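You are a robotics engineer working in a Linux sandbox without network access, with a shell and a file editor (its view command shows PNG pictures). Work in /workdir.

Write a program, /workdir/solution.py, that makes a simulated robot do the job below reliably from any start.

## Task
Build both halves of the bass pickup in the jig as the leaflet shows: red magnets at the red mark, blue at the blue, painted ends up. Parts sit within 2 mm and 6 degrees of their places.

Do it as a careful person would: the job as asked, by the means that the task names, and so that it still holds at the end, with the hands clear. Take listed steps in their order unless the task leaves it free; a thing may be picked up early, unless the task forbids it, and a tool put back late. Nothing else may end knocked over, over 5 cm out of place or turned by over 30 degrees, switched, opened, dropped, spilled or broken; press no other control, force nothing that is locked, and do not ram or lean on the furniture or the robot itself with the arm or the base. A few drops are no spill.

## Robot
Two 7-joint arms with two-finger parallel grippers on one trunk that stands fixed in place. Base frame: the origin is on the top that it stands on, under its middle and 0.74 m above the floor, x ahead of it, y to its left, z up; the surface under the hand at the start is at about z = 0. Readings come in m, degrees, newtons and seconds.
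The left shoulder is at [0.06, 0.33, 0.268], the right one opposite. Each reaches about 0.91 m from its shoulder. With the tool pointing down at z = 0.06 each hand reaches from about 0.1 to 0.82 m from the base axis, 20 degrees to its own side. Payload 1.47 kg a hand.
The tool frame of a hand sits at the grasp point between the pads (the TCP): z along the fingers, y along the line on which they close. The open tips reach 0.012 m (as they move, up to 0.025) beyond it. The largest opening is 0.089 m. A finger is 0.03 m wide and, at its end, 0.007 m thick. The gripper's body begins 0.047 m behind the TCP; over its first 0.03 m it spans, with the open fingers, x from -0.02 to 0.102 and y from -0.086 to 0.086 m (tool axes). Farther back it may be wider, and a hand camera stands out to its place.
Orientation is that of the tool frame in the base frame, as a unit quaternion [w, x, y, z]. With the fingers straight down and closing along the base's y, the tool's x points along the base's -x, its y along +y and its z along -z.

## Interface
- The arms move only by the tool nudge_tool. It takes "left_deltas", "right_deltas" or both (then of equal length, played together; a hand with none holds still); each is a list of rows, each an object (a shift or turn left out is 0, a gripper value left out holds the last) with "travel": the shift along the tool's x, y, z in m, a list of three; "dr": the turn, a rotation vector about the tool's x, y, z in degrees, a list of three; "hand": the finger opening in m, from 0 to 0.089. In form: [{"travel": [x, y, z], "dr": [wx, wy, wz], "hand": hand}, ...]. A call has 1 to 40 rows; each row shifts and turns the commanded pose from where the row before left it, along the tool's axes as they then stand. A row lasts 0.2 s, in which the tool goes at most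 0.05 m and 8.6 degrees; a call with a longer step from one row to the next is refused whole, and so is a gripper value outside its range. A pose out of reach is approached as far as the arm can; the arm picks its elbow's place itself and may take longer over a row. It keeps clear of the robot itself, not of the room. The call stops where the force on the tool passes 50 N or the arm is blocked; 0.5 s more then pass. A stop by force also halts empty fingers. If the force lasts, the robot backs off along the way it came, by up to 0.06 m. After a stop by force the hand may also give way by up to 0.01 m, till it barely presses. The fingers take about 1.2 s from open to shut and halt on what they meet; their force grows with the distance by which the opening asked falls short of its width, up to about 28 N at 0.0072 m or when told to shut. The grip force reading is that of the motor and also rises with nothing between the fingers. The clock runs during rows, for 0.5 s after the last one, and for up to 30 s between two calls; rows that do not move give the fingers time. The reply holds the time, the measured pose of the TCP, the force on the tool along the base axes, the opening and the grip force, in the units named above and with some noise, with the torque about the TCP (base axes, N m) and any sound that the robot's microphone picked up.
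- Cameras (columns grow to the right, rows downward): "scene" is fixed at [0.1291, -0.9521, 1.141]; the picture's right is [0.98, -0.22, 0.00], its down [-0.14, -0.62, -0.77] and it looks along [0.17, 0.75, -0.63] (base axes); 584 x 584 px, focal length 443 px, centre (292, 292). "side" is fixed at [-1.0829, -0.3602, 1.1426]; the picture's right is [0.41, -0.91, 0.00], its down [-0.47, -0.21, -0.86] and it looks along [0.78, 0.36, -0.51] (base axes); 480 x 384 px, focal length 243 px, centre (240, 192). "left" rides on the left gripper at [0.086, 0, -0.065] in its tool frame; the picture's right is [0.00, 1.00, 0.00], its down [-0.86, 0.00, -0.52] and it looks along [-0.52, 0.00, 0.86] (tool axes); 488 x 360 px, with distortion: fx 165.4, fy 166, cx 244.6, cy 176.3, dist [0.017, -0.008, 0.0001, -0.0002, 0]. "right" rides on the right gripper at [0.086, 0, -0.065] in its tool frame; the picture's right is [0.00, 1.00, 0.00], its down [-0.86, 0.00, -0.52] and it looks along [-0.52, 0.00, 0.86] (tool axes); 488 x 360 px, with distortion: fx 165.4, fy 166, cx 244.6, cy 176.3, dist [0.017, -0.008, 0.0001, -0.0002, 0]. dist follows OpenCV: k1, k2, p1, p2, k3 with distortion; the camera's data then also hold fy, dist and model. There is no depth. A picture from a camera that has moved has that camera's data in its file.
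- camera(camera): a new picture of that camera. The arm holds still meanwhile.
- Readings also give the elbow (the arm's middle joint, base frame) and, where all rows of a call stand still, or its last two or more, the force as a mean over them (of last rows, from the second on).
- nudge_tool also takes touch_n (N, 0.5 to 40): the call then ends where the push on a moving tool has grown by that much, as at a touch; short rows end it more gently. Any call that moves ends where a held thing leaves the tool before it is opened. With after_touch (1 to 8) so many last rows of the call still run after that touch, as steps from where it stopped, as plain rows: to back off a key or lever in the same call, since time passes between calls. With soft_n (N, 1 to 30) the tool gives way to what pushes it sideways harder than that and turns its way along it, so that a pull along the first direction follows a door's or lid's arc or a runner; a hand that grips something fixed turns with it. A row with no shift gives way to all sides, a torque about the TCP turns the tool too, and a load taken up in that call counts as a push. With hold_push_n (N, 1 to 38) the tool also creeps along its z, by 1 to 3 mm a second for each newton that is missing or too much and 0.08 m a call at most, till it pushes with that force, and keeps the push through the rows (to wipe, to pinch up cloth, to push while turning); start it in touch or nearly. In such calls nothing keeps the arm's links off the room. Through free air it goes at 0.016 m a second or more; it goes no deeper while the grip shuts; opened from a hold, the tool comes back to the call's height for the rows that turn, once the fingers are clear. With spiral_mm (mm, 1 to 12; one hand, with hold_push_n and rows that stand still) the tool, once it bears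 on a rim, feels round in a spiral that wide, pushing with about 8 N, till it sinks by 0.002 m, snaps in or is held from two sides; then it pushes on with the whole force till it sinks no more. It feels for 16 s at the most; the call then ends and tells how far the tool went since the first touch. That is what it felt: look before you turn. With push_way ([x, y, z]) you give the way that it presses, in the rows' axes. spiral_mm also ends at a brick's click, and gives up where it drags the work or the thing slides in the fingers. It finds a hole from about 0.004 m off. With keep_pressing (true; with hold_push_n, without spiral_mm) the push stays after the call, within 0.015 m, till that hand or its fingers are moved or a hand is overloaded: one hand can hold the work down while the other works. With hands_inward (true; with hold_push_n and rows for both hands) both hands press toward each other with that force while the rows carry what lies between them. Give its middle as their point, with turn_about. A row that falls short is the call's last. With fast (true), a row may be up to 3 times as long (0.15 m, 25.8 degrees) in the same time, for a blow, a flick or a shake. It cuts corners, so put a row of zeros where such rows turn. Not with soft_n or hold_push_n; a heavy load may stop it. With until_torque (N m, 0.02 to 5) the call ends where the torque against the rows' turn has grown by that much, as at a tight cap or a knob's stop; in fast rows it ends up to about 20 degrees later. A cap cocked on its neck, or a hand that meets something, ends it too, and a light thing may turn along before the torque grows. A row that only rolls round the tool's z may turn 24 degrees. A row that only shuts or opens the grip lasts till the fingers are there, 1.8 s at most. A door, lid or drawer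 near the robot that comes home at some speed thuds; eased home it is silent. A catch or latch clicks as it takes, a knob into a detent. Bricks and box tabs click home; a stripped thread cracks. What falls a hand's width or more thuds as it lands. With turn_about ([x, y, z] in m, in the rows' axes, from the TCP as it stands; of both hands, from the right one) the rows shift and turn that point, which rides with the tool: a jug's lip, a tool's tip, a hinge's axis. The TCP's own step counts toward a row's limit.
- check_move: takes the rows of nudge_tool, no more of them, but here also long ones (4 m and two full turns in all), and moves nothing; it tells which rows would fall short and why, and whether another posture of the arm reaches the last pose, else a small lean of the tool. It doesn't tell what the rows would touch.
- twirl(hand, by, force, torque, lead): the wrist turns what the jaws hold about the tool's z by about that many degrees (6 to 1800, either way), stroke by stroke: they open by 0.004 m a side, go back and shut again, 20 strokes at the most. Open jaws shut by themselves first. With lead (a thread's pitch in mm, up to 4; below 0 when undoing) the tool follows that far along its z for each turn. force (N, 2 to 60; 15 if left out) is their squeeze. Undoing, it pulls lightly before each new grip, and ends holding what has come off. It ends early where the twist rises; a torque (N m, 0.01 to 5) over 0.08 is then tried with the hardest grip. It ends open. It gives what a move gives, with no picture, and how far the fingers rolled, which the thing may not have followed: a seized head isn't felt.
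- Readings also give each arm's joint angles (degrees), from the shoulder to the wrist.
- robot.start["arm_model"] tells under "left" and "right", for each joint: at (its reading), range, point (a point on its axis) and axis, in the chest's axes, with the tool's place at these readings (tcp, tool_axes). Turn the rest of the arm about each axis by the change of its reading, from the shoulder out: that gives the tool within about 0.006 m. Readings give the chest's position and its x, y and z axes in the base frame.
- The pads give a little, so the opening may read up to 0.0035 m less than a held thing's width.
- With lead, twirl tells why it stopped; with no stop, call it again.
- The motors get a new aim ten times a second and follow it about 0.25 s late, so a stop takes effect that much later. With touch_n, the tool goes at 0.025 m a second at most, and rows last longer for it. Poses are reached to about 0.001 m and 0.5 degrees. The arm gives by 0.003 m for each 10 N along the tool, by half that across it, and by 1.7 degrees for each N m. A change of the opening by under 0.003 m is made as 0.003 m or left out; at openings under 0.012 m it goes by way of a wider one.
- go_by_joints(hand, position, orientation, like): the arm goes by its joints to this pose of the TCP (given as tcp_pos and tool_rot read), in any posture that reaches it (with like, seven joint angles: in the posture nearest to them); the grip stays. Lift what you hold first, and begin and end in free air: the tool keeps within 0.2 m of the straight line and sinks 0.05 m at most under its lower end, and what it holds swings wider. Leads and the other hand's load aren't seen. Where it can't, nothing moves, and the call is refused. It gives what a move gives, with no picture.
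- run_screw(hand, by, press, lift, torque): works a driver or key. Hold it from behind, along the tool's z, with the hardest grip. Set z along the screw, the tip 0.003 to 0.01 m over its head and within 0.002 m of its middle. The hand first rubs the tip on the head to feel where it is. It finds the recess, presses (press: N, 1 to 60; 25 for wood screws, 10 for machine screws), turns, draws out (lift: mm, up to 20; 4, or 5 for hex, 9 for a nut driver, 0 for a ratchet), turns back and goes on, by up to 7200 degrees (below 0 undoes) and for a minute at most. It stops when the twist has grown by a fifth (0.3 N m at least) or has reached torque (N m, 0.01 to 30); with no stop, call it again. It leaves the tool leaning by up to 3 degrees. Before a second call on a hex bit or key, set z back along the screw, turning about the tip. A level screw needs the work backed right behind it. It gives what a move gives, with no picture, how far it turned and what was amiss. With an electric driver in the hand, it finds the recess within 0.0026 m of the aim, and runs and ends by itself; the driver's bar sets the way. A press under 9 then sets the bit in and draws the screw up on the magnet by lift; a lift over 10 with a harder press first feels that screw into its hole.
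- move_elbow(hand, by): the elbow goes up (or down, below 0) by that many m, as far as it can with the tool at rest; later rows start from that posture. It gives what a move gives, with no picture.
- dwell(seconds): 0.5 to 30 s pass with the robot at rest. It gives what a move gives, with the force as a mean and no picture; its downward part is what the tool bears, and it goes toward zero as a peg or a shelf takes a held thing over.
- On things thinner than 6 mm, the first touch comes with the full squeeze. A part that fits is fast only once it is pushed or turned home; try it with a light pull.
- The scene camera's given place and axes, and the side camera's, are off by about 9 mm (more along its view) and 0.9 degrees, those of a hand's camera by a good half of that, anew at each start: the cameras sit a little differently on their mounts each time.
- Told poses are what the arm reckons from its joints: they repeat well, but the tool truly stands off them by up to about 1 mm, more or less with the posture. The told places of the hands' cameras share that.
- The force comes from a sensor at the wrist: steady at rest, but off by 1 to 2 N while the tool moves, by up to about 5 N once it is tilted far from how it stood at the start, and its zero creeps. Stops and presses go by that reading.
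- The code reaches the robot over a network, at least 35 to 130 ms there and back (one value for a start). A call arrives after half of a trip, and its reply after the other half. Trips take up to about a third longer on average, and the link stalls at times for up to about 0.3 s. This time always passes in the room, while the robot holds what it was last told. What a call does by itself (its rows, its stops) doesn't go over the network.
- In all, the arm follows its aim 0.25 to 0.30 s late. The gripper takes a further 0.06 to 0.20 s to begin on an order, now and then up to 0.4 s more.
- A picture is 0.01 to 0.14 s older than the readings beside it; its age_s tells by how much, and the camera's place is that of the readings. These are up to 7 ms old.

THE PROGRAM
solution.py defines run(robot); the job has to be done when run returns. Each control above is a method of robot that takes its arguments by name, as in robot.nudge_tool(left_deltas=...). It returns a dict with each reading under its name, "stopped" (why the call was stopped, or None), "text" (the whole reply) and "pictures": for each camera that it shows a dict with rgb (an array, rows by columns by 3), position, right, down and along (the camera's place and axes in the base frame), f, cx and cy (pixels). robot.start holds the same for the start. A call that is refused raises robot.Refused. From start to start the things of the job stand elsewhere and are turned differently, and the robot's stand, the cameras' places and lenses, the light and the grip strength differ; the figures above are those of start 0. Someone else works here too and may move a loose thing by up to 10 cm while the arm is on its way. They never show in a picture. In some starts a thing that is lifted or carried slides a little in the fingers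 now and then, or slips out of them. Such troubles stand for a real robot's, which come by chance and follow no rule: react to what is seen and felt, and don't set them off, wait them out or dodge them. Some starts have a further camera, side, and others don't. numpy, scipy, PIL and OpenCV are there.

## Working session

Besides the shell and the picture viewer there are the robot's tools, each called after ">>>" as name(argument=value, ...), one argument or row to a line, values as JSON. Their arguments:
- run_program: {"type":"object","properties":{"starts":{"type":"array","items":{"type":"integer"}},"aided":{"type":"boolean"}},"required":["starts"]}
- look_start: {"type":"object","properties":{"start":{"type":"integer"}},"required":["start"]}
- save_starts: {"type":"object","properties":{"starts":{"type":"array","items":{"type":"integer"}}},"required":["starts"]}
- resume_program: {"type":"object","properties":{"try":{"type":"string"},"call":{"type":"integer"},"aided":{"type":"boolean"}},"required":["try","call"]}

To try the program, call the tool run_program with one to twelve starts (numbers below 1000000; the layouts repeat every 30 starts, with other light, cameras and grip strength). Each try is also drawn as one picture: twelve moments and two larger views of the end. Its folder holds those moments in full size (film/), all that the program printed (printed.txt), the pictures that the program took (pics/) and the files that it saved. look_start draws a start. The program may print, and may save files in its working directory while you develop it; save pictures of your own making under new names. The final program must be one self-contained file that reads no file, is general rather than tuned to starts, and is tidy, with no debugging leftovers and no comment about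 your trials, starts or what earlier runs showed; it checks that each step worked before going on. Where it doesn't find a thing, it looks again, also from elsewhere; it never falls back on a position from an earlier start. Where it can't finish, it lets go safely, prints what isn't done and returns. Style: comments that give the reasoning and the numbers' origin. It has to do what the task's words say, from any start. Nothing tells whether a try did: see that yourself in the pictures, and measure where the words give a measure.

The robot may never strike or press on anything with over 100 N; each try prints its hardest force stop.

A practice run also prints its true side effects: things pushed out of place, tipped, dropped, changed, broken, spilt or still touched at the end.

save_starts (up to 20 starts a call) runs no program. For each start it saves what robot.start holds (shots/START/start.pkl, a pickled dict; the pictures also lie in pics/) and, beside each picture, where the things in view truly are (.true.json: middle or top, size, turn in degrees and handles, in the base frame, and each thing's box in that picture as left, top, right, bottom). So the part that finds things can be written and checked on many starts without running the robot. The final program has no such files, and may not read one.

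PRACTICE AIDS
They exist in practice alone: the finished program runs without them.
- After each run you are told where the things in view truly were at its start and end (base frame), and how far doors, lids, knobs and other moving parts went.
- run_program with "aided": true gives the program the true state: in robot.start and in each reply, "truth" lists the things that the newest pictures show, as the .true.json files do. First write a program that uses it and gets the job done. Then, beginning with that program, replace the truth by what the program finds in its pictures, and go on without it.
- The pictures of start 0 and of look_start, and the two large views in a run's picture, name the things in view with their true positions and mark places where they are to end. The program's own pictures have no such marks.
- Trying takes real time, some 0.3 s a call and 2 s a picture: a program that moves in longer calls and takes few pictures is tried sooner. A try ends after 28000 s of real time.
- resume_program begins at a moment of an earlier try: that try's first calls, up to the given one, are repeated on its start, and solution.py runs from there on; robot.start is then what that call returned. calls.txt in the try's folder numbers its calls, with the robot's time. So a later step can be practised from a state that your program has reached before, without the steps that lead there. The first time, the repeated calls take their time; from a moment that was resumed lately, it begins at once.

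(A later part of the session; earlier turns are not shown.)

```bash
cd /workdir && cat src/f_job.py; cat src/dev3.py; cat t5.py
```

```text
# --------------------------------------------------------------------------- the job

HOVER = 0.048       # finger tips at this height clear everything on the bench
STATIONS = {"left": (0.02, 0.155, 0.29, 0.425), "right": (-0.115, -0.25, -0.385, -0.52)}
SWEEPS = ((0.285, 0.0), (0.23, 0.04), (0.31, -0.04))    # the camera's x and a sideways shift, by turns
PATIENCE = 10      # setbacks in all
# Where to try next, in mm along the tool's x and y, if a part lands on a rim. The holes and
# nests catch 0.7 mm; the arm scatters by half of that, and the camera is least sure along x.
SEARCH = ((0, 0), (0, 0), (1, 0), (-1, 0), (0, 0.8), (0, -0.8), (2, 0), (-2, 0))


def survey_pose(arm, x, y):
    """Leaning by 15 degrees, the camera looks nearly straight down from 0.245 m and takes in
    a strip 0.3 m deep. The fingers stay above the clutter at the bench's ends. Out there the
    hand turns outward, which keeps its last joint off the limit."""
    yaw = arm.outward * max(arm.outward * heading([x, y] - arm.column) + 20, 0)
    axes = pointing_down(yaw) @ about_y(15)
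    return Pose([x, y, 0] - axes @ arm.eye, axes).at_height(0.16)


def looking_at(point, yaw, z):
    """A pose from which the camera sees a point clear of the fingers."""
    axes = pointing_down(yaw)
    return Pose(point - axes[:, 0] * 0.03, axes).at_height(z)


class Job:
    def __init__(self, robot):
        self.arms = [Arm(robot, side) for side in ("left", "right")]
        self.bench = Bench(self.arms)
        self.busy = self.arms[0]        # the arm that is at work; the other one waits aside
        self.load = self.grip = None    # what it holds, and how
        self.sweeps = self.fumbles = 0

    # ---- taking turns

    def other(self, arm):
        return self.arms[arm is self.arms[0]]

    def park(self, arm):
        """Turned outward and back, an arm leaves the other one most room at its column."""
        if arm.aim.p[0] > -0.2:
            arm.go(Pose([-0.27, 0.7 * arm.outward, 0.3], pointing_down(-110 * arm.outward)))

    def use(self, arm):
        self.park(self.other(arm))
        self.busy = arm

    @contextlib.contextmanager
    def trying(self, arm, tool):
        """If the work at a tool pose fails, another one is preferred next time. Slips come by chance."""
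        try:
            yield
        except Setback as setback:
            if not isinstance(setback, Slip):
                self.bench.failed.append((arm, tool))
            raise

    # ---- looking

    def sweep(self):
        """Pictures along the whole bench, from other places each time."""
        x, shift = SWEEPS[self.sweeps % len(SWEEPS)]
        self.sweeps += 1
        views = []
        for arm, order in ((self.busy, 1), (self.other(self.busy), -1)):
            self.use(arm)
            for y in STATIONS[arm.side][::order]:
                arm.go(survey_pose(arm, x, y + shift), hand=OPEN)
                views.append(arm.look())
        return views

    def calibrate(self, arm):
        """The cameras sit up to a centimetre off their told places. Seen from three sides
        and heights, the jig's labels tell by how much."""
        self.use(arm)
        views = []
        for yaw, z in ((0, 0.08), (90 * arm.outward, 0.07), (180, 0.10)):
            poses = [looking_at(self.bench.jig.p, yaw + swing, z) for swing in (0, 30, -30)]
            arm.go(min(poses, key=lambda pose: max(strain(arm, pose), 3)), hand=OPEN)
            views.append(arm.look())
        jig = calibrate_on(views, self.bench.jig)
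        if jig.match < 0.8:
            arm.mount = np.zeros(6)
            raise Setback(f"the {arm.side} camera could not be calibrated")
        self.bench.jig, arm.calibrated = jig, True

    def find_jig(self, views):
        guesses = [guess for guess in map(jig_in, views) if guess]
        for guess in guesses + [self.bench.jig] * bool(self.bench.jig):
            seated = [Thing(slot.kind, guess @ self.bench.place_of(slot)) for slot in self.bench.slots if slot.filled]
            close = [view.past(seated, 2 * MM) for view in nearest_views(views, guess.p)]
            pose = best_fit(close, flat_shape("jig"), around(guess), leeway(4, 4, 2, 0, 0, 3))
            if pose.match > 0.6 or not close[0].arm.calibrated:
                self.bench.jig = (pose if close[0].arm.calibrated else guess).at_height(JIG_TOP)
                return
        raise Setback("the jig is not in sight")

    def sight_jig(self, view):
        """The jig in a close picture. What is measured against it in the same picture is
        free of the errors in the arm's readings."""
        view = view.past(self.bench.seated(), 2 * MM)
        jig = best_fit([view], flat_shape("jig"), around(self.bench.jig), leeway(3, 3, 1, 0.3, 0.3, 2))
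        if jig.match < 0.6 or jig.seen < 0.12:
            raise Setback("the jig is not where it was")
        self.bench.jig = jig.levelled().at_height(JIG_TOP)
        return jig

    def sight_coil(self, view, jig, half):
        """Follow a coil within the play of its nest."""
        bench, top = self.bench, UP * TOP["coil"]
        coil = fit([view], flat_shape("coil", bench.open_holes(half)), jig @ bench.coils[half].shifted(top),
                   leeway(0.7, 0.7, 0.2, 0, 0, 1), (2.5, 1.5, 1.5))
        if coil.match > 0.5:
            bench.coils[half] = (jig.inv() @ coil).levelled().at_height(0)

    def take_stock(self):
        """Find the jig, the stand and every part that is not in its place yet."""
        bench, views = self.bench, self.sweep()
        self.find_jig(views)
        for arm in (self.busy, self.other(self.busy)):
            if not arm.calibrated:
                self.calibrate(arm)
        self.audit()
        wanted = [slot.kind for slot in bench.missing()]
        found = find_holed(views) + (find_plates(views) if "plate" in wanted else [])
        bench.stand = find_stand(views) or bench.stand
        coils = [Box("coil", thing.pose) for thing in found + bench.seated() if thing.kind == "coil"]
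        for colour in set(wanted) & set(COLOURS):       # a glint on a coil's copper can pass for red paint
            found += [thing for thing in find_magnets(views, colour, bench.jig, bench.floor_under)
                      if clearance(thing.pose([CAP]), coils) > 1.5 * MM]
        found = [thing for thing in found if not any(
            other.kind == thing.kind and np.linalg.norm(other.pose.p - thing.pose.p) < 0.006
            for other in bench.seated())]
        # A cover that sits askew on its coil shows no dark holes; it is looked for there.
        for slot in bench.slots:
            if slot.kind == "cover" and slot.tried and not slot.filled:
                found.append(Thing("cover", bench.jig @ bench.place_of(slot)))
                found[-1].pose.match = 0.45
        for thing in found:
            thing.pose.match -= 0.35 * sum(np.linalg.norm(thing.pose.p - ghost) < 0.008 for ghost in bench.ghosts)
        # There are no spare parts, so of each kind only the likeliest count.
        bench.loose = [thing for kind in dict.fromkeys(wanted) for thing in distinct(
            [thing for thing in found if thing.kind == kind], 0.005, 0)[:wanted.count(kind)]]

    def is_seated(self, view, jig, slot):
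        """Whether a picture shows the slot's part in its place, well within 2 mm and 6 degrees."""
        bench = self.bench
        if slot.kind in COLOURS:
            want = jig @ bench.place_of(slot)
            pose = fit([view], magnet_shape(slot.kind), want, leeway(1, 1, swell=BLEED), (2.5, 1.5, 1.5))
        else:
            want = jig @ Pose(NEST[slot.half] + UP * TOP[slot.kind])
            holes = bench.open_holes(slot.half) if slot.kind == "coil" else ()
            pose = best_fit([view], flat_shape(slot.kind, holes), around(want, 1.5 * MM), leeway(1.5, 1.5, 1, 2, 2, 3))
        off = want.inv() @ pose
        # With one end on a bracket, a part tilts by 3 degrees or more.
        good = pose.match > 0.5 and abs(off.p).max() < 1.6 * MM and off.tilt < 2.5 and abs(off.yaw) < 4
        # An empty nest has much the same outline as a plate.
        good = good and (slot.kind in COLOURS or kind_by_colour(view, want) == slot.kind)
        if good and slot.kind == "coil":
            self.sight_coil(view, jig, slot.half)
        return good

    def audit(self):
        """Look at each half again, to see which of its topmost parts are in their places."""
        for half in COLOURS:
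            slots = [slot for slot in self.bench.slots if slot.half == half and slot.tried and not slot.buried]
            doubtful = slots
            # Seen along the row, a magnet that stands on the coil would pass for one in the next hole.
            poses = [looking_at(self.bench.jig(NEST[half]), self.bench.jig.yaw + yaw, 0.085) for yaw in (50, 130, 230, 310)]
            choices = sorted(itertools.product(self.arms, poses), key=lambda choice: (
                strain(*choice) + 3 * (choice[0] is not self.busy) + angle_between(choice[0].aim, choice[1]) / 100))
            for arm, pose in choices[:2]:       # a doubt has to stand from a second side
                if doubtful:
                    self.use(arm)
                    arm.go(pose, hand=OPEN)
                    view = arm.look()
                    jig = self.sight_jig(view)
                    doubtful = [slot for slot in doubtful if not self.is_seated(view, jig, slot)]
            for slot in slots:
                slot.filled = False
                if slot not in doubtful:
                    self.bench.fill(slot)

    # ---- taking

    def sight_part(self, view, thing):
        """A loose part from close by, just before it is taken."""
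        shape = loose_shape(thing.kind, thing.lies)
        if thing.lies:
            pose = best_fit([view], shape, around(thing.pose), leeway(0, 3, 3, 8, swell=BLEED))
            turned = fit_lying([view], thing.kind, pose(CAP))
            pose = turned if turned.match > pose.match + 0.05 else pose
        elif thing.kind in COLOURS:
            pose = best_fit([view], shape, around(thing.pose), leeway(3, 3, swell=BLEED))
        else:
            pose = fit_flat([view], thing.kind, thing.pose)
        if pose.match < 0.5:
            self.bench.ghosts.append(thing.pose.p)
            raise Setback(f"a {thing.kind} part is not where it was")
        thing.pose = pose

    def close_on(self, arm, thing, grip):
        """Slide the open fingers along the thing and shut them. Returns the grip as it came out."""
        hold = thing.pose @ grip.held.inv()
        arm.move(hold.backed((hold.inv() @ arm.aim).p[2] * -1))
        arm.feel(hold, 4, slow=0.010)
        if (hold.inv() @ arm.pose).p[2] < -3.5 * MM:
            raise Setback(f"the fingers met something on their way to a {thing.kind} part")
        held = arm.pose.inv() @ thing.pose
        arm.grip(0)
        if not -4 * MM < arm.opening - grip.width < 2 * MM:     # the pads give by up to 3.5 mm
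            arm.grip(max(grip.opening, arm.opening + 6 * MM))
            raise Setback(f"the fingers did not get hold of a {thing.kind} part")
        grip = copy.copy(grip)      # shutting has centred and squared the thing between the pads
        grip.held = Pose([held.p[0], grip.held.p[1], held.p[2]], grip.held.R)
        return grip

    def take(self, plan):
        """Pick a thing up, unless it turns out to need another plan."""
        arm, thing, grip = plan.arm, plan.thing, plan.grip
        self.use(arm)
        thing.pose.R = plan.pose.R
        hold = thing.pose @ grip.held.inv()
        height = max(HOVER - hold(grip.fingers)[:, 2].min(), 0.022)
        with contextlib.suppress(OutOfReach), self.trying(arm, hold):
            arm.go(hold.backed(height / -hold.R[2, 2]), then=[hold], hand=grip.opening)
            self.sight_part(arm.look(), thing)
            seen = thing.pose @ grip.held.inv()
            if np.linalg.norm(seen.p - hold.p) < 0.012 and angle_between(seen, hold) < 25:
                self.grip, self.load = self.close_on(arm, thing, grip), thing
        if self.load:
            self.fumbles = 0
            self.bench.loose.remove(thing)
            arm.move(arm.aim.raised(0.02), step=0.01)       # a magnet has to come straight out of its hole

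    def hand_over(self, slot):
        """No single hand can stand a lying magnet up over the coil. So one hand holds it out
        aslant, and the other takes its painted end as if it stood."""
        giver, taker = self.busy, self.other(self.busy)
        giver.go(Pose([0.28, 0, 0.10], pointing_down(90 * giver.outward) @ about_y(50)))
        thing = Thing(self.load.kind, giver.pose @ self.grip.held)
        _, grip = self.bench.taking_grip(taker, thing, slot)
        hold = thing.pose @ grip.held.inv()
        taker.go(hold.backed(0.10), then=[hold], hand=grip.opening)
        try:
            views = []
            for aside, back in ((0.04, 0.04), (-0.04, 0.04), (0, 0.014)):       # from either side, for the depth
                taker.move(thing.pose @ grip.held.inv() @ Pose([0, aside, -back]), step=0.02)
                views.append(taker.look())
                if len(views) > 1:
                    thing.pose = best_fit(views, magnet_shape(thing.kind), around(thing.pose),
                                          leeway(2, 2, 2, swell=BLEED))
                    if thing.pose.match < 0.5:
                        raise Setback("the magnet is not where the other hand should hold it")
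            grip = self.close_on(taker, thing, grip)
        except Setback:
            taker.move(taker.aim.backed(0.10), step=0.02)
            raise
        self.busy, self.grip, self.load = taker, grip, Thing(thing.kind, thing.pose.levelled())
        giver.grip(grip.opening)
        giver.move(giver.aim.backed(0.08), step=0.02)
        self.park(giver)

    # ---- placing

    def sight_load(self, view, doubt):
        """Where the load sits in the hand. Mostly as it was taken, but it may have slid."""
        kind, held = self.load.kind, self.grip.held
        if view.arm.opening < self.grip.width - 4 * MM:
            raise Slip(f"a {kind} part has slipped out of the hand")
        shape = loose_shape(kind, body=True)
        if kind in COLOURS:
            # One view can't tell a magnet's depth, and a shadow on it looks like a shift. So
            # the grip's own figures stand until a miss gives reason to doubt them.
            pose = fit([view], shape, view.tool @ held, leeway(0.2, 0.2), (1.5, 1.5))
            slides = [held.varied([x * MM, 0, 0, 0, np.radians(pitch), 0])
                      for x in (0, 3, -3) for pitch in (0, 12, -12) if doubt and pose.match < 0.45]
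            loose = leeway(1.5, 0.4, 0, 0, 5)
        else:
            pose = fit([view], shape, view.tool @ held, leeway(1, 1, 1, 0.3, 0.3, 1))
            slides = [held.shifted([x * MM, 0, z * MM]) for x in (0, 4, -4) for z in (0, 3, -3)]
            loose = leeway(3, 3, 3, 3, 8, 2)
        if pose.match < 0.8 and slides:
            slid = best_fit([view], shape, [view.tool @ slide for slide in slides], loose)
            pose = slid if slid.match > pose.match + 0.15 else pose
        if pose.match < 0.4 and kind not in COLOURS:
            raise Setback(f"a {kind} part does not sit in the hand as it should")
        return view.tool.inv() @ pose

    def let_go(self, opening):
        arm = self.busy
        if arm.aim.p[2] < arm.pose.p[2] + 0.5 * MM:     # tips that bear on something jam as they open
            arm.move(arm.aim.at_height(arm.pose.p[2] + MM))
        arm.grip(opening)
        self.load = None
        arm.move(arm.aim.raised(0.012), step=0.01)

    def try_in(self, slot, spin, attempt):
        """Line the load up by sight and lower it by touch. Returns whether it went in."""
        arm, kind = self.busy, slot.kind
        view = arm.look()
        held = self.sight_load(view, attempt > 0)
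        view = view.past([Thing(kind, view.tool @ held)], MM)
        jig = self.sight_jig(view)
        if kind in COLOURS:
            self.sight_coil(view, jig, slot.half)
        goal = (jig @ self.bench.place_of(slot).spun(spin)).raised(LET_GO[kind]) @ held.inv()
        goal = goal.shifted(about_z(goal.yaw)[:, :2] @ SEARCH[attempt] * MM)
        drop = RIM[kind] - LET_GO[kind]
        arm.settle(goal.raised(drop + 2 * MM))
        # A magnet is let go on its way down; the rest is set down, and the arm gives 2 mm at 7 N.
        beyond = 0 if kind in COLOURS else 2.5 * MM
        arm.feel(arm.aim.at_height(goal.p[2] - beyond), 7, step=MM)
        short = arm.pose.p[2] - goal.p[2]
        if short < 1.8 * MM:
            return True
        arm.move(arm.aim.at_height(goal.p[2] + max(drop, short) + 0.007), step=0.01)
        if kind in COLOURS and short > drop + 1.5 * MM and not attempt:      # it has slid down
            self.grip.held = self.grip.held.shifted([0, 0, min(short - drop, 6 * MM)])
        return False

    def seat(self, slot):
        """Carry the load to its slot, put it in and check it."""
        arm, bench, kind = self.busy, self.bench, slot.kind
        _, target = bench.easiest(arm, self.grip, self.load, bench.ways_in(self.load, slot))
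        if target is None:
            raise Setback(f"the way is not free for {slot}")
        spin = round(((bench.jig @ bench.place_of(slot)).inv() @ target).yaw)
        goal = target @ self.grip.held.inv()
        with self.trying(arm, goal):
            arm.go(goal.raised(RIM[kind] - LET_GO[kind] + 0.008), then=[goal])
            slot.tried = True
            if not any(self.try_in(slot, spin, attempt) for attempt in range(len(SEARCH))):
                self.put_aside()        # it may sit askew in the fingers, so it is taken anew
                raise Setback(f"{slot} would not go in")
        self.let_go(self.grip.width + 0.007)
        bench.fill(slot)        # if in doubt, until the audit says otherwise from two sides
        backs = [arm.aim.shifted(-arm.aim.R[:, 0] * by).at_height(0.09) for by in (0.02, 0)]
        arm.move(arm.first_in_reach(backs), hand=0.05)
        view = arm.look()
        jig = self.sight_jig(view)
        if kind in COLOURS:
            self.sight_coil(view, jig, slot.half)
        if not self.is_seated(view, jig, slot):
            raise Setback(f"{slot} does not seem to sit right")

    def put_aside(self):
        arm, bench, thing = self.busy, self.bench, self.load
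        _, target = bench.easiest(arm, self.grip, thing, bench.spare_places(thing))
        if target is None:
            raise Setback("there is no spare place")
        goal = target @ self.grip.held.inv()
        with self.trying(arm, goal):
            arm.go(goal.raised(0.025), then=[goal])
            self.sight_jig(arm.look().past([Thing(thing.kind, arm.pose @ self.grip.held)], 2 * MM))
        arm.feel(goal.raised(-0.004), 3, slow=0.012)
        self.let_go(self.grip.width + 0.007)
        thing.pose, target.match = target, 1.0
        bench.loose.append(thing)

    # ---- the whole

    def advance(self, slot):
        """One move toward filling a slot."""
        if not self.load:
            plan, slot = self.bench.best_plan(slot, self.busy)
            self.take(plan)
        if not self.load:
            return
        if slot is None or self.load.kind != slot.kind or self.fumbles > 2:
            self.put_aside()
            return
        if self.load.lies:
            self.hand_over(slot)
        self.seat(slot)

    def recover(self):
        """After a setback: get clear, and look again at whatever may have changed."""
        for arm in self.arms:
            arm.rise()
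        arm = self.busy
        if self.load:
            arm.grip(0)     # a stop by force halts the fingers; empty ones now shut
            if arm.opening < self.grip.width - 4 * MM:
                self.load = None
        if not self.load:
            self.take_stock()
            return
        self.fumbles += 1
        self.use(arm)
        views = []
        for shift in (0.06, -0.06):
            y = self.bench.jig.p[1] + shift
            arm.go(survey_pose(arm, SWEEPS[self.fumbles % len(SWEEPS)][0], y))
            views.append(arm.look())
        self.find_jig(views)

    def build(self):
        for _ in range(PATIENCE):
            try:
                self.recover()
                for _ in range(3 * len(self.bench.slots)):      # a part may need a second plan and a move aside
                    if self.bench.missing():
                        self.advance(self.bench.missing()[0])
                self.audit()
                if not self.bench.missing():
                    return
            except Setback as setback:
                print(f"{setback}; looking again")

    def set_down(self):
        """The last resort: lower the load where the hand is."""
        self.busy.feel(self.busy.aim.at_height(tip_reach(0)), 3)
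        self.let_go(self.grip.width + 0.007)

    def finish(self):
        """Leave nothing in the hands, and the hands clear of the work."""
        for step in (self.put_aside, self.set_down):
            try:
                if self.load:
                    step()
            except Setback as setback:
                print(setback)
        try:
            self.park(self.busy)
        except Setback as setback:
            print(setback)


def run(robot):
    job = Job(robot)
    job.build()
    job.finish()
    missing = [str(slot) for slot in job.bench.missing()]
    print("Not done: " + "; ".join(missing) if missing else "Both halves are built.")


# ---- development wrapper
import pickle, time, sys, traceback
LOG=[]; _T0=time.time(); _F=open('dbg.txt','w')
def dbg(*a): print(*a,file=_F,flush=True)
def mm(v): return np.round(np.asarray(v)*1000,1).tolist()
def ps(P): return '%s yaw %.1f tilt %.1f'%(mm(P.p),P.yaw,P.tilt)+(' m %.2f s %.2f'%(P.match,getattr(P,'seen',-1)) if hasattr(P,'match') else '')
_NAMES={'plate':'plate','coil':'wound','cover':'cover','red':'north','blue':'south','jig':'jig'}
_S={'truth':None,'job':None}
def tr(kind,pose):
    T=[t for t in _S['truth'] or [] if _NAMES[kind] in t['name']]
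    if not T: return ''
    c=pose([0,0,-SIZE[kind][2]/2]); t=min(T,key=lambda t:np.linalg.norm(t['centre']-c))
    return 'TRUE d %s yaw %s tilt %s'%(mm(c-t['centre']),t['yaw'],t['tilt'])
def _look(self):
    o=self.robot.camera(camera=self.side); v=View(o['pictures'][self.side],self); _S['truth']=o.get('truth')
    j=_S['job']; tag=sys._getframe(1).f_code.co_name
    rep={k:x for k,x in self.reply.items() if k not in('pictures','truth','arm_model')}
    st=dict(mount=self.mount.copy(),eye=self.eye,jig=j.bench.jig and (j.bench.jig.p,j.bench.jig.R),load=j.load and (j.load.kind,j.grip.held.p,j.grip.held.R),
            coils={k:(c.p,c.R) for k,c in j.bench.coils.items()},filled=[s.filled for s in j.bench.slots])
    o=dict(o); o['state']=st; LOG.append((tag,self.side,rep,o)); dbg('  look #%d %s t %.0f'%(len(LOG)-1,tag,self.reply['clock'])); return v
Arm.look=_look
def _wrap(cls,name,after):
    f=getattr(cls,name)
    def g(self,*a,**k):
        try: r=f(self,*a,**k)
        except Setback as e:
            if cls is Job: dbg('  !!',name,e)
            raise
        after(self,r,*a,**k); return r
    setattr(cls,name,g)
def _rel(s): return 'p %s f %s w %.1f'%(mm(s.pose.p),s.force.tolist(),s.opening*1000)
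_wrap(Arm,'settle',lambda s,r,goal:dbg('    settle miss',mm((goal.inv()@s.pose).p),'%.2f'%(goal.inv()@s.pose).yaw))
_wrap(Arm,'feel',lambda s,r,pose,*a,**k:dbg('    feel',r,'short',mm((pose.inv()@s.pose).p),_rel(s)))
_wrap(Arm,'grip',lambda s,r,*a:dbg('    grip',_rel(s)))
_go=Arm.go
def _g(s,goal,*a,**k):
    try: _go(s,goal,*a,**k)
    except OutOfReach as e: dbg('    OOR',e,ps(goal),s.joints.round().tolist()); raise
Arm.go=_g
_wrap(Arm,'swing',lambda s,r,p,j:dbg('    POSTURE',s.side,j.round().tolist(),s.joints.round().tolist()) if abs(j-s.joints).max()>8 else None)
_wrap(Job,'sight_jig',lambda s,r,v:dbg('    jig',ps(r)))
_wrap(Job,'sight_coil',lambda s,r,v,j,h:dbg('    coil',h,mm(s.bench.coils[h].p-NEST[h]),'%.2f'%s.bench.coils[h].yaw,'m %.2f s %.2f'%(_S['fit'].match,_S['fit'].seen)))
_wrap(Job,'sight_part',lambda s,r,v,t:dbg('    part',ps(t.pose),tr(t.kind,t.pose)))
_wrap(Job,'sight_load',lambda s,r,v,d:dbg('    load',ps(r),'m %.2f'%_S['fit'].match,'blind',tr(s.load.kind,v.tool@s.grip.held)))
_wrap(Job,'try_in',lambda s,r,sl,sp,a:dbg('    TRY',sl.kind,a,r))
_wrap(Job,'close_on',lambda s,r,a,t,g:dbg('    held',ps(r.held)))
_wrap(Job,'calibrate',lambda s,r,a:dbg('  cal',a.side,mm(a.mount[:3]),np.degrees(a.mount[3:]).round(2),ps(s.bench.jig)))
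_wrap(Job,'take_stock',lambda s,r:[dbg('  loose',t.kind,ps(t.pose)) for t in s.bench.loose])
_wrap(Job,'is_seated',lambda s,r,v,j,sl:dbg('    seated',sl,r,'off',ps((j@s.bench.place_of(sl)).inv()@_S['seat']),'m %.2f s %.2f'%(_S['seat'].match,_S['seat'].seen),tr(sl.kind,_S['seat'])))
_wrap(Bench,'best_plan',lambda s,r,sl,b:dbg('PLAN',sl,'ASIDE' if r[1] is None else '',r[0].arm.side,r[0].thing.kind,'cost %.1f drawback %.1f'%(r[0].cost,r[0].grip.drawback),ps(r[0].pose),'real %.0f'%(time.time()-_T0)))
for _n in('hand_over','seat','put_aside','take','audit','recover'): _wrap(Job,_n,lambda s,r,*a,_n=_n:dbg('  done',_n))
_fit=fit
def fit(*a,**k):
    r=_fit(*a,**k); _S['fit']=r
    if sys._getframe(1).f_code.co_name=='is_seated': _S['seat']=r
    return r
_bf=best_fit
def best_fit(*a,**k):
    r=_bf(*a,**k)
    if sys._getframe(1).f_code.co_name=='is_seated': _S['seat']=r
    return r
_init=Job.__init__
class _P:
    def __init__(s,r): s.r=r
    def __getattr__(s,n):
        f=getattr(s.r,n)
        if n not in('go_by_joints','move_elbow','nudge_tool'): return f
        def g(**k):
            try: o=f(**k)
            except s.r.Refused as e: dbg('    REFUSED',n,str(e)[:300]); raise
            if o['stopped'] and 'touch_n' not in k: dbg('    STOP',o['stopped'][:200],'t',o['clock'])
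            return o
        return g
def _i(s,r): _init(s,_P(r)); _S['job']=s
Job.__init__=_i
_run=run
def run(robot):
    try: _run(robot)
    except Exception: dbg(traceback.format_exc()); print(traceback.format_exc())
    pickle.dump(LOG,open('log.pkl','wb')); dbg('END real %.0f'%(time.time()-_T0))
# offline planner check on the true layouts
from vt import *
import time,sys
G=load(['a_head','b_arm','c_view','d_find','e_plan']); globals().update(G)
st=pickle.load(open('shots/0/start.pkl','rb'))
class RR: start=st
NAMES={'plate':'plate','coil':'wound','cover':'cover','red':'north','blue':'south'}
def allthings(s):
    T={}
    for t in things(s): T[(t['name'],tuple(np.round(t['centre'],2)))]=t
    return list(T.values())
def why(B,slot):
    for t in B.loose:
        if t.kind==slot.kind: print('     XX',t.pose.p,t.lies,'to stand %.0f'%(1000*Box('stand',B.stand).distance(t.pose.p)[0]),'stand',B.stand.p,'to jig %.0f'%(1000*Box('jig',B.jig).distance(t.pose.p)[0]),'others %.0f'%(1000*min(b.distance(t.pose.p)[0] for b in B.others(t))))
rng=np.random.default_rng(0)
for s in map(int,sys.argv[1:]) if sys.argv[1:] else range(30):
    T=allthings(s); arms=[Arm(RR,'left'),Arm(RR,'right')]; B=Bench(arms)
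    j=[t for t in T if 'jig' in t['name']][0]; B.jig=Pose([*j['centre'][:2],.018],about_z(j['yaw']))
    ins=[t['centre'] for t in T if 'pole' in t['name'] and abs(t['centre'][2]-.022)<.002]
    best=None
    for x in(.26,.31):
        for y in np.arange(-.5,-.2,.05):
            P=Pose([x,y,.018],about_z(90)); e=sum(np.linalg.norm((P(STAND_HOLES)-c)[:,:2],axis=1).min() for c in ins)
            if best is None or e<best[0]: best=e,P
    B.stand=best[1]
    for t in T:
        for k,n in NAMES.items():
            if n in t['name']:
                c=np.array(t['centre'])
                if k in COLOURS and t['tilt']>45:
                    a=rng.uniform(0,360); P=lying(c+about_z(a)[:,0]*.00725,a)
                else: P=Pose(c+UP*SIZE[k][2]/2,about_z(t['yaw']))
                P.match=1; B.loose.append(Thing(k,P))
    leaf=[t for t in T if 'leaflet' in t['name']]
    busy=arms[0]; out=[]; t0=time.time(); lm=1
    for slot in B.slots:
        try: plan,sl=B.best_plan(slot,busy)
        except Setback as e: out.append('--' if 'nothing' in str(e) else 'XX'); 'nothing' in str(e) or why(B,slot); slot.filled=True; continue
        if sl is None:
            out.append('%s!%.0f(%d)'%(plan.arm.side[0].upper(),plan.cost,plan.grip.drawback))
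            plan.thing.pose=B.easiest(plan.arm,plan.grip,plan.thing,B.spare_places(plan.thing))[1]; plan.thing.pose.match=1
            try: plan,sl=B.best_plan(slot,plan.arm)
            except Setback as e: out.append('XX'); slot.filled=True; continue
        busy=plan.arm; B.loose.remove(plan.thing)
        tools=[plan.pose@plan.grip.held.inv()]
        if sl and not plan.thing.lies: tools.append(B.easiest(busy,plan.grip,plan.thing,B.ways_in(plan.thing,slot))[1]@plan.grip.held.inv())
        slot.filled=True
        if leaf:
            Lf=Pose([*leaf[0]['centre'][:2],0],about_z(leaf[0]['yaw']+90)).inv()
            for tool in tools:
                q=Lf(tool(HAND)); q=q[abs(q[:,1])<.25]
                if len(q): lm=min(lm,(-.096+.73*q[:,2]-q[:,0]).min())
        out.append('%s%s%s%.0f%s'%(busy.side[0].upper(),'~'*plan.thing.lies,'' if sl else '!',plan.cost,'(%d)'%plan.grip.drawback if plan.grip.drawback else ''))
    print(s,' '.join(out),'leaf %.0f t %.1f'%(lm*1000,time.time()-t0))
```

>>> run_program(
  starts=[5,0,46,16],
  aided=true,
)

```text
start 5: the program ran to its end; ended at 647 s after 591 calls; force stops 0; side effects: none; picture: runs/030_start5/film.png
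truly, at the start (base frame, m): pickup jig middle [0.245, -0.23, 0.012], turned -138.0 degrees; brass base plate middle [0.259, 0.03, 0.017], turned -87.0 degrees; wound coil middle [0.323, 0.03, 0.016], turned -94.0 degrees; pickup cover middle [0.259, 0.142, 0.007], turned 2.0 degrees; north pole magnet middle [0.257, -0.386, 0.01], turned 16.0 degrees; north pole magnet middle [0.284, -0.434, 0.022], turned -90.0 degrees; north pole magnet middle [0.367, -0.437, 0.01], turned 71.0 degrees; north pole magnet middle [0.335, -0.525, 0.01], turned 151.0 degrees; brass base plate middle [0.259, -0.06, 0.017], turned -92.0 degrees; wound coil middle [0.323, -0.06, 0.016], turned -85.0 degrees; pickup cover middle [0.417, 0.053, 0.015], turned -173.0 degrees; south pole magnet middle [0.35, -0.376, 0.01], turned -99.0 degrees; south pole magnet middle [0.336, -0.434, 0.022], turned -90.0 degrees; south pole magnet middle [0.284, -0.466, 0.022], turned -90.0 degrees; south pole magnet middle [0.292, -0.527, 0.01], turned 38.0 degrees; coil board middle [0.325, -0.015, 0.008], turned -90.0 degrees
truly, at the end (base frame, m): pickup jig middle [0.245, -0.23, 0.012], turned -138.0 degrees; wound coil middle [0.201, -0.241, 0.028], turned -138.0 degrees; pickup cover middle [0.29, -0.22, 0.031], turned 42.0 degrees; north pole magnet middle [0.276, -0.232, 0.03], turned 58.0 degrees; north pole magnet middle [0.303, -0.207, 0.03], turned 27.0 degrees; north pole magnet middle [0.294, -0.215, 0.03], turned -63.0 degrees; north pole magnet middle [0.285, -0.223, 0.03], turned 120.0 degrees; wound coil middle [0.29, -0.219, 0.028], turned -138.0 degrees; pickup cover middle [0.202, -0.24, 0.031], turned 42.0 degrees; south pole magnet middle [0.188, -0.252, 0.03], turned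 30.0 degrees; south pole magnet middle [0.205, -0.237, 0.03], turned -93.0 degrees; south pole magnet middle [0.214, -0.228, 0.03], turned -93.0 degrees; south pole magnet middle [0.196, -0.245, 0.03], turned 3.0 degrees
truly, parts that move: brown shipping carton back wall turns from 90 (shut) to 0 (open) degrees: 178 at the start, 178 to 178 on the way, 178 at the end; brown shipping carton back top flap turns from 90 (shut) to 0 (open) degrees: 0 at the start, 0 to 0 on the way, 0 at the end; brown shipping carton back bottom flap turns from 90 (shut) to 0 (open) degrees: 0 at the start, 0 to 0 on the way, 0 at the end
the fingers did not get hold of a cover part; looking again
nothing was found for a cover at the blue mark; looking again
Both halves are built.

start 0: the program ran to its end; ended at 810 s after 723 calls; force stops 0; side effects: none; picture: runs/030_start0/film.png
truly, at the start (base frame, m): pickup jig middle [0.261, -0.251, 0.012], turned 42.0 degrees; brass base plate middle [0.259, 0.03, 0.017], turned -87.0 degrees; wound coil middle [0.388, -0.021, 0.016], turned 162.0 degrees; pickup cover middle [0.39, 0.084, 0.013], turned 39.0 degrees; north pole magnet middle [0.256, -0.427, 0.01], turned 155.0 degrees; north pole magnet middle [0.365, -0.449, 0.01], turned -121.0 degrees; brass base plate middle [0.259, -0.06, 0.017], turned -92.0 degrees; wound coil middle [0.323, -0.06, 0.016], turned -85.0 degrees; pickup cover middle [0.387, -0.089, 0.015], turned 108.0 degrees; south pole magnet middle [0.365, -0.423, 0.01], turned -149.0 degrees; south pole magnet middle [0.336, -0.434, 0.022], turned -90.0 degrees; coil board middle [0.325, -0.015, 0.008], turned -90.0 degrees; blue tour t-shirt middle [0.341, -0.787, 0.046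], its own corners (two of the hem, then the upper outer ends) [[0.383, -0.688, 0.002], [0.365, -0.72, 0.002], [0.301, -0.69, 0.031], [0.315, -0.691, 0.004]], the middle of its top edge [0.32, -0.845, 0.079], 12% lying open; pickup leaflet middle [0.554, -0.287, 0.133], turned -94.0 degrees; power plug middle [0.467, 0.216, 0.009], turned -90.0 degrees; screw carton middle [0.685, 0.105, 0.02], turned -96.0 degrees
truly, at the end (base frame, m): pickup jig middle [0.261, -0.251, 0.012], turned 42.0 degrees; wound coil middle [0.306, -0.241, 0.028], turned -138.0 degrees; pickup cover middle [0.216, -0.262, 0.031], turned -138.0 degrees; north pole magnet middle [0.221, -0.257, 0.03], turned -150.0 degrees; north pole magnet middle [0.212, -0.265, 0.03], turned -84.0 degrees; north pole magnet middle [0.229, -0.25, 0.03], turned -89.0 degrees; wound coil middle [0.216, -0.262, 0.028], turned -138.0 degrees; pickup cover middle [0.306, -0.241, 0.031], turned 42.0 degrees; south pole magnet middle [0.319, -0.229, 0.03], turned -108.0 degrees; south pole magnet middle [0.301, -0.244, 0.03], turned -93.0 degrees; south pole magnet middle [0.311, -0.236, 0.03], turned -93.0 degrees; south pole magnet middle [0.293, -0.252, 0.03], turned -79.0 degrees
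truly, parts that move: brown shipping carton back wall turns from 90 (shut) to 0 (open) degrees: 178 at the start, 178 to 178 on the way, 178 at the end; brown shipping carton back bottom flap turns from 90 (shut) to 0 (open) degrees: 0 at the start, 0 to 0 on the way, 0 at the end
a part has slipped out of the left hand; looking again
a coil at the blue mark would not go in; looking again
the fingers did not get hold of a plate part; looking again
Both halves are built.

start 46: the program ran to its end; ended at 701 s after 668 calls; force stops 0; side effects: none; picture: runs/030_start46/film.png
truly, at the start (base frame, m): pickup jig middle [0.26, 0.01, 0.012], turned -90.0 degrees; brass base plate middle [0.209, 0.28, 0.017], turned -87.0 degrees; wound coil middle [0.21, 0.392, 0.008], turned -67.0 degrees; pickup cover middle [0.337, 0.28, 0.015], turned -88.0 degrees; north pole magnet middle [0.19, -0.19, 0.004], turned 101.0 degrees; north pole magnet middle [0.202, -0.127, 0.01], turned 72.0 degrees; north pole magnet middle [0.27, -0.275, 0.01], turned -81.0 degrees; north pole magnet middle [0.318, -0.258, 0.01], turned 117.0 degrees; brass base plate middle [0.209, 0.19, 0.017], turned -92.0 degrees; wound coil middle [0.273, 0.19, 0.016], turned -85.0 degrees; pickup cover middle [0.337, 0.19, 0.015], turned -96.0 degrees; south pole magnet middle [0.286, -0.152, 0.022], turned -90.0 degrees; south pole magnet middle [0.286, -0.184, 0.022], turned -90.0 degrees; south pole magnet middle [0.19, -0.224, 0.004], turned -86.0 degrees; south pole magnet middle [0.205, -0.255, 0.01], turned 121.0 degrees; pickup leaflet middle [0.505, -0.031, 0.133], turned -90.0 degrees
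truly, at the end (base frame, m): pickup jig middle [0.26, 0.01, 0.012], turned -90.0 degrees; brass base plate middle [0.238, -0.03, 0.019], turned -90.0 degrees; wound coil middle [0.238, -0.03, 0.028], turned -90.0 degrees; pickup cover middle [0.239, -0.031, 0.031], turned -90.0 degrees; north pole magnet middle [0.282, 0.032, 0.03], turned -134.0 degrees; north pole magnet middle [0.283, 0.057, 0.03], turned 16.0 degrees; north pole magnet middle [0.283, 0.044, 0.03], turned -64.0 degrees; north pole magnet middle [0.283, 0.068, 0.03], turned -166.0 degrees; brass base plate middle [0.282, 0.05, 0.019], turned -90.0 degrees; wound coil middle [0.282, 0.05, 0.028], turned -90.0 degrees; pickup cover middle [0.283, 0.05, 0.031], turned -90.0 degrees; south pole magnet middle [0.238, -0.012, 0.03], turned -90.0 degrees; south pole magnet middle [0.238, -0.024, 0.03], turned -88.0 degrees; south pole magnet middle [0.239, -0.048, 0.03], turned -46.0 degrees; south pole magnet middle [0.239, -0.036, 0.03], turned -135.0 degrees
a part has slipped out of the right hand; looking again
Both halves are built.

start 16: the program ran to its end; ended at 1240 s after 1149 calls; force stops 0; side effects: none; picture: runs/030_start16/film.png
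truly, at the start (base frame, m): pickup jig middle [0.26, 0.01, 0.012], turned -90.0 degrees; brass base plate middle [0.209, 0.28, 0.017], turned -87.0 degrees; wound coil middle [0.21, 0.392, 0.008], turned -67.0 degrees; pickup cover middle [0.337, 0.28, 0.015], turned -88.0 degrees; north pole magnet middle [0.19, -0.19, 0.004], turned 101.0 degrees; north pole magnet middle [0.202, -0.127, 0.01], turned 72.0 degrees; north pole magnet middle [0.27, -0.275, 0.01], turned -81.0 degrees; north pole magnet middle [0.318, -0.258, 0.01], turned 117.0 degrees; brass base plate middle [0.209, 0.19, 0.017], turned -92.0 degrees; wound coil middle [0.273, 0.19, 0.016], turned -85.0 degrees; pickup cover middle [0.337, 0.19, 0.015], turned -96.0 degrees; south pole magnet middle [0.286, -0.152, 0.022], turned -90.0 degrees; south pole magnet middle [0.286, -0.184, 0.022], turned -90.0 degrees; south pole magnet middle [0.19, -0.224, 0.004], turned -86.0 degrees; south pole magnet middle [0.205, -0.255, 0.01], turned 121.0 degrees; pickup leaflet middle [0.505, -0.031, 0.133], turned -90.0 degrees
truly, at the end (base frame, m): pickup jig middle [0.26, 0.01, 0.012], turned -90.0 degrees; wound coil middle [0.238, -0.03, 0.028], turned -90.0 degrees; pickup cover middle [0.283, 0.051, 0.031], turned -90.0 degrees; wound coil middle [0.282, 0.05, 0.028], turned -90.0 degrees; pickup cover middle [0.295, -0.039, 0.025], turned -91.0 degrees
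truly, parts that move: brown shipping carton back wall turns from 90 (shut) to 0 (open) degrees: 178 at the start, 178 to 178 on the way, 178 at the end; brown shipping carton back top flap turns from 90 (shut) to 0 (open) degrees: 0 at the start, 0 to 0 on the way, 0 at the end
a part has slipped out of the left hand; looking again
a part has slipped out of the right hand; looking again
a cover at the blue mark would not go in; looking again
no hand can get at the part for a cover at the blue mark; looking again
no hand can get at the part for a cover at the blue mark; looking again
no hand can get at the part for a cover at the blue mark; looking again
no hand can get at the part for a cover at the blue mark; looking again
no hand can get at the part for a cover at the blue mark; looking again
no hand can get at the part for a cover at the blue mark; looking again
no hand can get at the part for a cover at the blue mark; looking again
Not done: a cover at the blue mark
```

```bash
cd /workdir && cat lg.sh; grep -n "" runs/030_start16/dbg.txt | grep -v "settle\|held \[\|TRY .* 0 True\|grip p\|POSTURE" | cut -c1-210 | awk -F: '$1>330' | head -150
```

```text
#!/bin/bash
# compact log
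grep -v "look #\|    jig\|    coil \|  done\|  loose" runs/$1/dbg.txt | sed 's/ at the red mark/@R/;s/ at the blue mark/@B/;s/yaw /y/g;s/tilt /t/g;s/, /,/g;s/  */ /g' | cut -c1-${2:-150}
331:    coil blue [-0.2, -0.7, 0.0] 0.88 m 1.00 s 0.73
333:    feel False short [-0.1, -0.4, -0.1] p [238.2, -28.8, 69.0] f [-0.1, -0.1, -0.1] w 8.0
334:    TRY blue 1 True
336:  look #67 seat t 607
337:    jig [260.3, 9.3, 18.2] yaw -89.7 tilt 0.1 m 1.00 s 0.83
338:    coil blue [-0.0, -0.5, 0.0] 0.22 m 0.86 s 1.00
339:    seated a blue magnet at the blue mark True off [0.1, 0.2, -0.0] yaw -0.0 tilt 0.0 m 1.00 s 1.00 TRUE d [0.3, 0.1, 0.2] yaw 35.0 tilt 0
340:  done seat
341:PLAN a blue magnet at the blue mark ASIDE left blue cost 4.9 drawback 0.0 [181.6, -226.2, 4.0] yaw -146.1 tilt 90.0 m 0.56 s 1.00 real 1301
342:  look #68 take t 613
343:    part [180.7, -225.5, 4.0] yaw -170.6 tilt 90.0 m 0.79 s 1.00 TRUE d [0.6, -0.4, 0.0] yaw -86.0 tilt 90
344:  done take
345:PLAN a blue magnet at the blue mark ASIDE left blue cost 1.7 drawback 0.0 [180.7, -225.5, 4.0] yaw -170.6 tilt 90.0 m 0.79 s 1.00 real 1314
346:  look #69 take t 618
347:    part [180.5, -224.7, 4.0] yaw -171.5 tilt 90.0 m 0.81 s 1.00 TRUE d [0.5, 0.0, 0.0] yaw -86.0 tilt 90
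348:    feel True short [-0.2, 0.1, -1.9] p [190.3, -224.1, 25.5] f [-0.2, 0.3, 0.7] w 17.9
351:  done take
352:  look #70 put_aside t 630
353:    jig [260.7, 8.5, 18.6] yaw -89.5 tilt 0.1 m 1.00 s 0.50
354:    feel True short [0.0, -0.2, -3.7] p [295.9, -35.3, 43.2] f [-0.1, -0.1, 0.3] w 7.7
356:  done put_aside
357:PLAN a blue magnet at the blue mark  left blue cost 0.7 drawback 0.0 [286.2, -35.6, 22.0] yaw -63.1 tilt 90.0 m 1.00 s -1.00 real 1364
358:  look #71 take t 643
359:    part [287.9, -35.8, 22.0] yaw -2.2 tilt 90.0 m 0.90 s 1.00 TRUE d [1.9, -1.4, -0.0] yaw -90.0 tilt 90
360:    feel True short [-0.2, 0.5, -1.8] p [315.1, -36.8, 43.4] f [-0.1, -0.2, 0.5] w 17.6
363:  done take
364:  look #72 hand_over t 664
365:  look #73 hand_over t 666
366:  look #74 hand_over t 667
367:    feel False short [-0.0, 0.2, 0.4] p [280.7, -36.8, 126.9] f [0.2, -0.1, 0.2] w 17.6
372:  done hand_over
373:  look #75 try_in t 689
374:    load [10.6, -0.3, 15.7] yaw -180.0 tilt 0.0 m 0.80 blind TRUE d [-0.1, 0.8, -0.7] yaw -74.0 tilt 1
375:    jig [261.4, 9.2, 18.7] yaw -90.5 tilt 0.1 m 1.00 s 0.53
376:    coil blue [0.1, -0.5, 0.0] 0.21 m 0.90 s 0.41
378:    feel False short [-0.1, 0.6, -0.2] p [237.6, -38.1, 66.6] f [0.2, -0.1, 0.2] w 7.7
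381:  look #76 seat t 696
382:    jig [260.9, 8.9, 18.2] yaw -90.7 tilt 0.0 m 1.00 s 0.63
383:    coil blue [0.3, -0.3, 0.0] 0.21 m 0.93 s 1.00
384:    seated a blue magnet at the blue mark True off [0.1, 0.0, -0.0] yaw -0.0 tilt 0.0 m 1.00 s 1.00 TRUE d [-0.1, -0.2, 0.2] yaw -74.0 tilt 0
385:  done seat
386:PLAN a cover at the red mark  right cover cost 1.2 drawback 0.0 [337.7, 190.4, 22.0] yaw 84.1 tilt 0.0 m 0.97 s 0.97 real 1510
387:  look #77 take t 701
388:    part [337.9, 189.6, 22.7] yaw 83.3 tilt 0.0 m 1.00 s 1.00 TRUE d [0.9, -0.4, 0.7] yaw -96.0 tilt 0
389:    feel False short [-0.2, 0.2, 0.4] p [337.7, 189.8, 38.1] f [0.4, -0.3, 0.1] w 42.9
392:  done take
393:    STOP stopped (right hand): the held thing left the tool; the commanded pose is now the measured one t 711.0
394:  !! seat a part has slipped out of the right hand
396:  look #78 sweep t 721
397:  look #79 sweep t 725
398:  look #80 sweep t 728
400:  look #81 sweep t 731
402:  look #82 sweep t 742
403:  look #83 sweep t 746
405:  look #84 sweep t 750
406:  look #85 sweep t 752
407:  look #86 audit t 757
408:    jig [261.2, 9.3, 18.3] yaw -89.7 tilt 0.1 m 1.00 s 0.41
409:    seated a red magnet at the red mark True off [0.8, 0.1, -0.0] yaw -0.0 tilt 0.0 m 1.00 s 1.00 TRUE d [1.2, -0.4, 0.3] yaw -9.0 tilt 0
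410:    seated a red magnet at the red mark True off [0.5, -0.4, -0.0] yaw 0.0 tilt 0.0 m 1.00 s 1.00 TRUE d [0.8, -0.0, 0.3] yaw 15.0 tilt 0
411:    seated a red magnet at the red mark True off [0.4, -0.0, -0.0] yaw 0.0 tilt 0.0 m 1.00 s 1.00 TRUE d [1.2, 0.0, 0.3] yaw -75.0 tilt 0
412:    seated a red magnet at the red mark True off [0.9, -0.1, -0.0] yaw -0.0 tilt 0.0 m 1.00 s 1.00 TRUE d [1.3, -0.4, 0.3] yaw -73.0 tilt 0
413:  look #87 audit t 760
414:    jig [260.3, 9.3, 18.7] yaw -89.7 tilt 0.1 m 1.00 s 0.79
415:    seated a blue magnet at the blue mark True off [-0.4, 0.1, 0.0] yaw -0.0 tilt 0.0 m 1.00 s 1.00 TRUE d [0.1, -0.7, 0.7] yaw -87.0 tilt 0
416:    seated a blue magnet at the blue mark True off [-0.4, 0.5, 0.0] yaw 0.0 tilt 0.0 m 0.88 s 1.00 TRUE d [0.5, -0.7, 0.6] yaw -87.0 tilt 0
417:    seated a blue magnet at the blue mark True off [-0.0, 0.5, 0.0] yaw 0.0 tilt 0.0 m 0.85 s 1.00 TRUE d [0.7, -0.1, 0.6] yaw 35.0 tilt 0
418:    seated a blue magnet at the blue mark True off [-0.2, 0.5, 0.0] yaw -0.0 tilt 0.0 m 0.92 s 1.00 TRUE d [0.8, 0.1, 0.6] yaw -74.0 tilt 0
419:  done audit
420:  loose cover [337.6, 280.2, 21.7] yaw 92.4 tilt 0.0 m 0.90 s 1.00
421:  loose cover [272.7, 127.0, 16.1] yaw 86.6 tilt 0.0 m 0.61 s 1.00
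422:  done recover
423:PLAN a cover at the red mark  left cover cost 1.8 drawback 0.0 [337.6, 280.2, 21.7] yaw 92.4 tilt 0.0 m 0.90 s 1.00 real 1636
424:  look #88 take t 769
425:    part [337.3, 279.7, 22.2] yaw 92.4 tilt 0.0 m 1.00 s 1.00 TRUE d [0.3, -0.3, 0.2] yaw -88.0 tilt 0
426:    feel False short [-0.5, 0.0, -0.2] p [337.3, 280.2, 38.2] f [-0.1, -0.1, 0.0] w 42.2
429:  done take
430:  look #89 try_in t 779
431:    load [0.5, -0.1, 15.5] yaw 179.5 tilt 0.2 m 0.97 blind TRUE d [0.5, -0.7, 0.3] yaw -89.0 tilt 0
432:    jig [260.9, 9.3, 18.6] yaw -89.7 tilt 0.1 m 1.00 s 0.54
434:    feel True short [-0.0, -0.4, -2.7] p [283.1, 51.0, 54.3] f [-0.4, -0.2, 0.9] w 31.4
437:  look #90 seat t 791
438:    jig [260.6, 9.7, 18.3] yaw -89.7 tilt 0.1 m 1.00 s 0.72
439:    seated a cover at the red mark True off [0.3, 0.4, 0.1] yaw -0.4 tilt 0.3 m 1.00 s 1.00 TRUE d [-0.0, -0.4, 0.5] yaw -90.0 tilt 0
440:  done seat
441:PLAN a cover at the blue mark  left cover cost 2.3 drawback 0.0 [272.7, 127.0, 16.1] yaw 86.6 tilt 0.0 m 0.61 s 1.00 real 1743
442:  look #91 take t 795
443:    part [273.3, 130.3, 13.6] yaw 85.7 tilt 0.0 m 0.63 s 1.00 TRUE d [0.3, 2.3, -14.4] yaw -93.0 tilt 169
444:    feel True short [-0.0, 0.1, -2.2] p [273.2, 130.3, 31.7] f [0.0, -0.2, 0.1] w 42.9
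447:  done take
448:  look #92 try_in t 806
449:    load [4.9, -0.0, 13.5] yaw 179.3 tilt 6.2 m 0.47 blind TRUE d [0.7, 1.1, -12.8] yaw -89.0 tilt 169
450:    jig [260.5, 9.0, 18.7] yaw -89.7 tilt 0.0 m 1.00 s 0.40
452:    feel True short [-0.3, 0.2, -7.6] p [238.2, -28.9, 57.7] f [-0.4, 0.1, 1.3] w 30.7
453:    TRY cover 0 False
454:  look #93 try_in t 817
455:    load [-1.2, -0.2, 19.4] yaw 178.6 tilt 0.3 m 0.53 blind TRUE d [0.1, 3.0, -12.2] yaw -90.0 tilt 175
456:    jig [260.1, 9.4, 18.7] yaw -89.7 tilt 0.0 m 1.00 s 0.53
458:    feel True short [-0.2, 0.3, -8.0] p [237.6, -32.2, 63.6] f [-0.2, 0.0, 1.1] w 30.7
459:    TRY cover 1 False
460:  look #94 try_in t 826
461:    load [4.8, 0.0, 15.0] yaw 179.4 tilt 5.8 m 0.64 blind TRUE d [0.5, 2.3, -13.0] yaw -91.0 tilt 171
462:    jig [260.1, 9.3, 18.5] yaw -89.7 tilt 0.0 m 1.00 s 0.39
464:    feel True short [-0.5, 0.2, -6.1] p [237.7, -29.0, 57.5] f [-0.3, 0.0, 1.4] w 30.7
465:    TRY cover 2 False
466:  look #95 try_in t 836
467:    load [0.0, -0.1, 19.4] yaw 179.4 tilt 0.4 m 0.51 blind TRUE d [0.6, 3.0, -12.3] yaw -90.0 tilt 177
468:    jig [260.3, 9.4, 18.4] yaw -89.8 tilt 0.1 m 1.00 s 0.51
470:    feel True short [0.4, -0.2, -7.7] p [238.3, -30.6, 63.0] f [0.0, 0.3, 1.5] w 30.7
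471:    TRY cover 3 False
472:  look #96 try_in t 844
473:    load [4.5, 0.3, 15.2] yaw 179.3 tilt 5.3 m 0.61 blind TRUE d [0.7, 1.3, -12.2] yaw -90.0 tilt 171
474:    jig [260.1, 9.5, 18.7] yaw -89.8 tilt 0.0 m 1.00 s 0.40
476:    feel True short [-0.6, -0.1, -7.9] p [239.4, -28.1, 59.7] f [0.0, 0.0, -0.1] w 30.7
477:    TRY cover 4 False
478:  look #97 try_in t 855
479:    load [0.1, -0.1, 19.4] yaw 179.2 tilt 0.3 m 0.55 blind TRUE d [0.8, 2.9, -12.5] yaw -91.0 tilt 176
480:    jig [260.2, 9.6, 18.3] yaw -89.8 tilt 0.1 m 1.00 s 0.53
482:    feel True short [0.3, -0.8, -7.9] p [238.0, -31.2, 63.2] f [-0.1, 0.6, 1.1] w 30.7
483:    TRY cover 5 False
484:  look #98 try_in t 864
485:    load [4.9, 0.2, 14.6] yaw 179.5 tilt 5.5 m 0.59 blind TRUE d [0.4, 1.4, -13.0] yaw -90.0 tilt 171
486:    jig [259.8, 9.5, 18.4] yaw -89.8 tilt 0.1 m 1.00 s 0.38
488:    feel True short [-0.1, -0.2, -6.5] p [238.2, -29.7, 57.4] f [-0.2, 0.3, 0.9] w 30.7
489:    TRY cover 6 False
490:  look #99 try_in t 875
491:    load [-0.3, -0.4, 19.8] yaw 178.6 tilt 0.4 m 0.52 blind TRUE d [0.3, 3.1, -12.5] yaw -90.0 tilt 177
492:    jig [260.2, 8.8, 18.6] yaw -89.7 tilt 0.1 m 1.00 s 0.49
494:    feel True short [0.3, -0.8, -7.1] p [238.7, -30.4, 63.0] f [0.1, 0.3, 1.1] w 30.7
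495:    TRY cover 7 False
496:  look #100 put_aside t 886
497:    jig [260.4, 8.8, 19.2] yaw -89.6 tilt 0.1 m 0.95 s 0.51
498:    feel False short [-0.5, 0.1, -0.2] p [295.3, -35.5, 46.3] f [0.1, 0.0, -0.4] w 30.7
500:  done put_aside
501:  !! seat a cover at the blue mark would not go in
502:  look #101 sweep t 899
503:  look #102 sweep t 903
504:  look #103 sweep t 906
505:  look #104 sweep t 908
506:  look #105 sweep t 918
507:  look #106 sweep t 920
508:  look #107 sweep t 923
509:  look #108 sweep t 926
511:  look #109 audit t 930
512:    jig [259.6, 9.9, 18.0] yaw -90.6 tilt 0.1 m 1.00 s 0.75
513:    seated a cover at the red mark True off [0.3, 0.1, 0.2] yaw -0.4 tilt 0.5 m 0.99 s 1.00 TRUE d [-0.6, -0.6, 0.0] yaw -90.0 tilt 0
514:  look #110 audit t 934
515:    jig [260.6, 9.1, 18.1] yaw -90.6 tilt 0.1 m 1.00 s 0.75
516:    seated a blue magnet at the blue mark True off [0.1, 0.7, 0.0] yaw 0.0 tilt 0.0 m 0.88 s 1.00 TRUE d [0.7, -0.0, 0.2] yaw -87.0 tilt 0
517:    seated a blue magnet at the blue mark True off [-0.1, 0.5, 0.0] yaw 0.0 tilt 0.0 m 0.92 s 1.00 TRUE d [0.3, 0.2, 0.2] yaw -87.0 tilt 0
```

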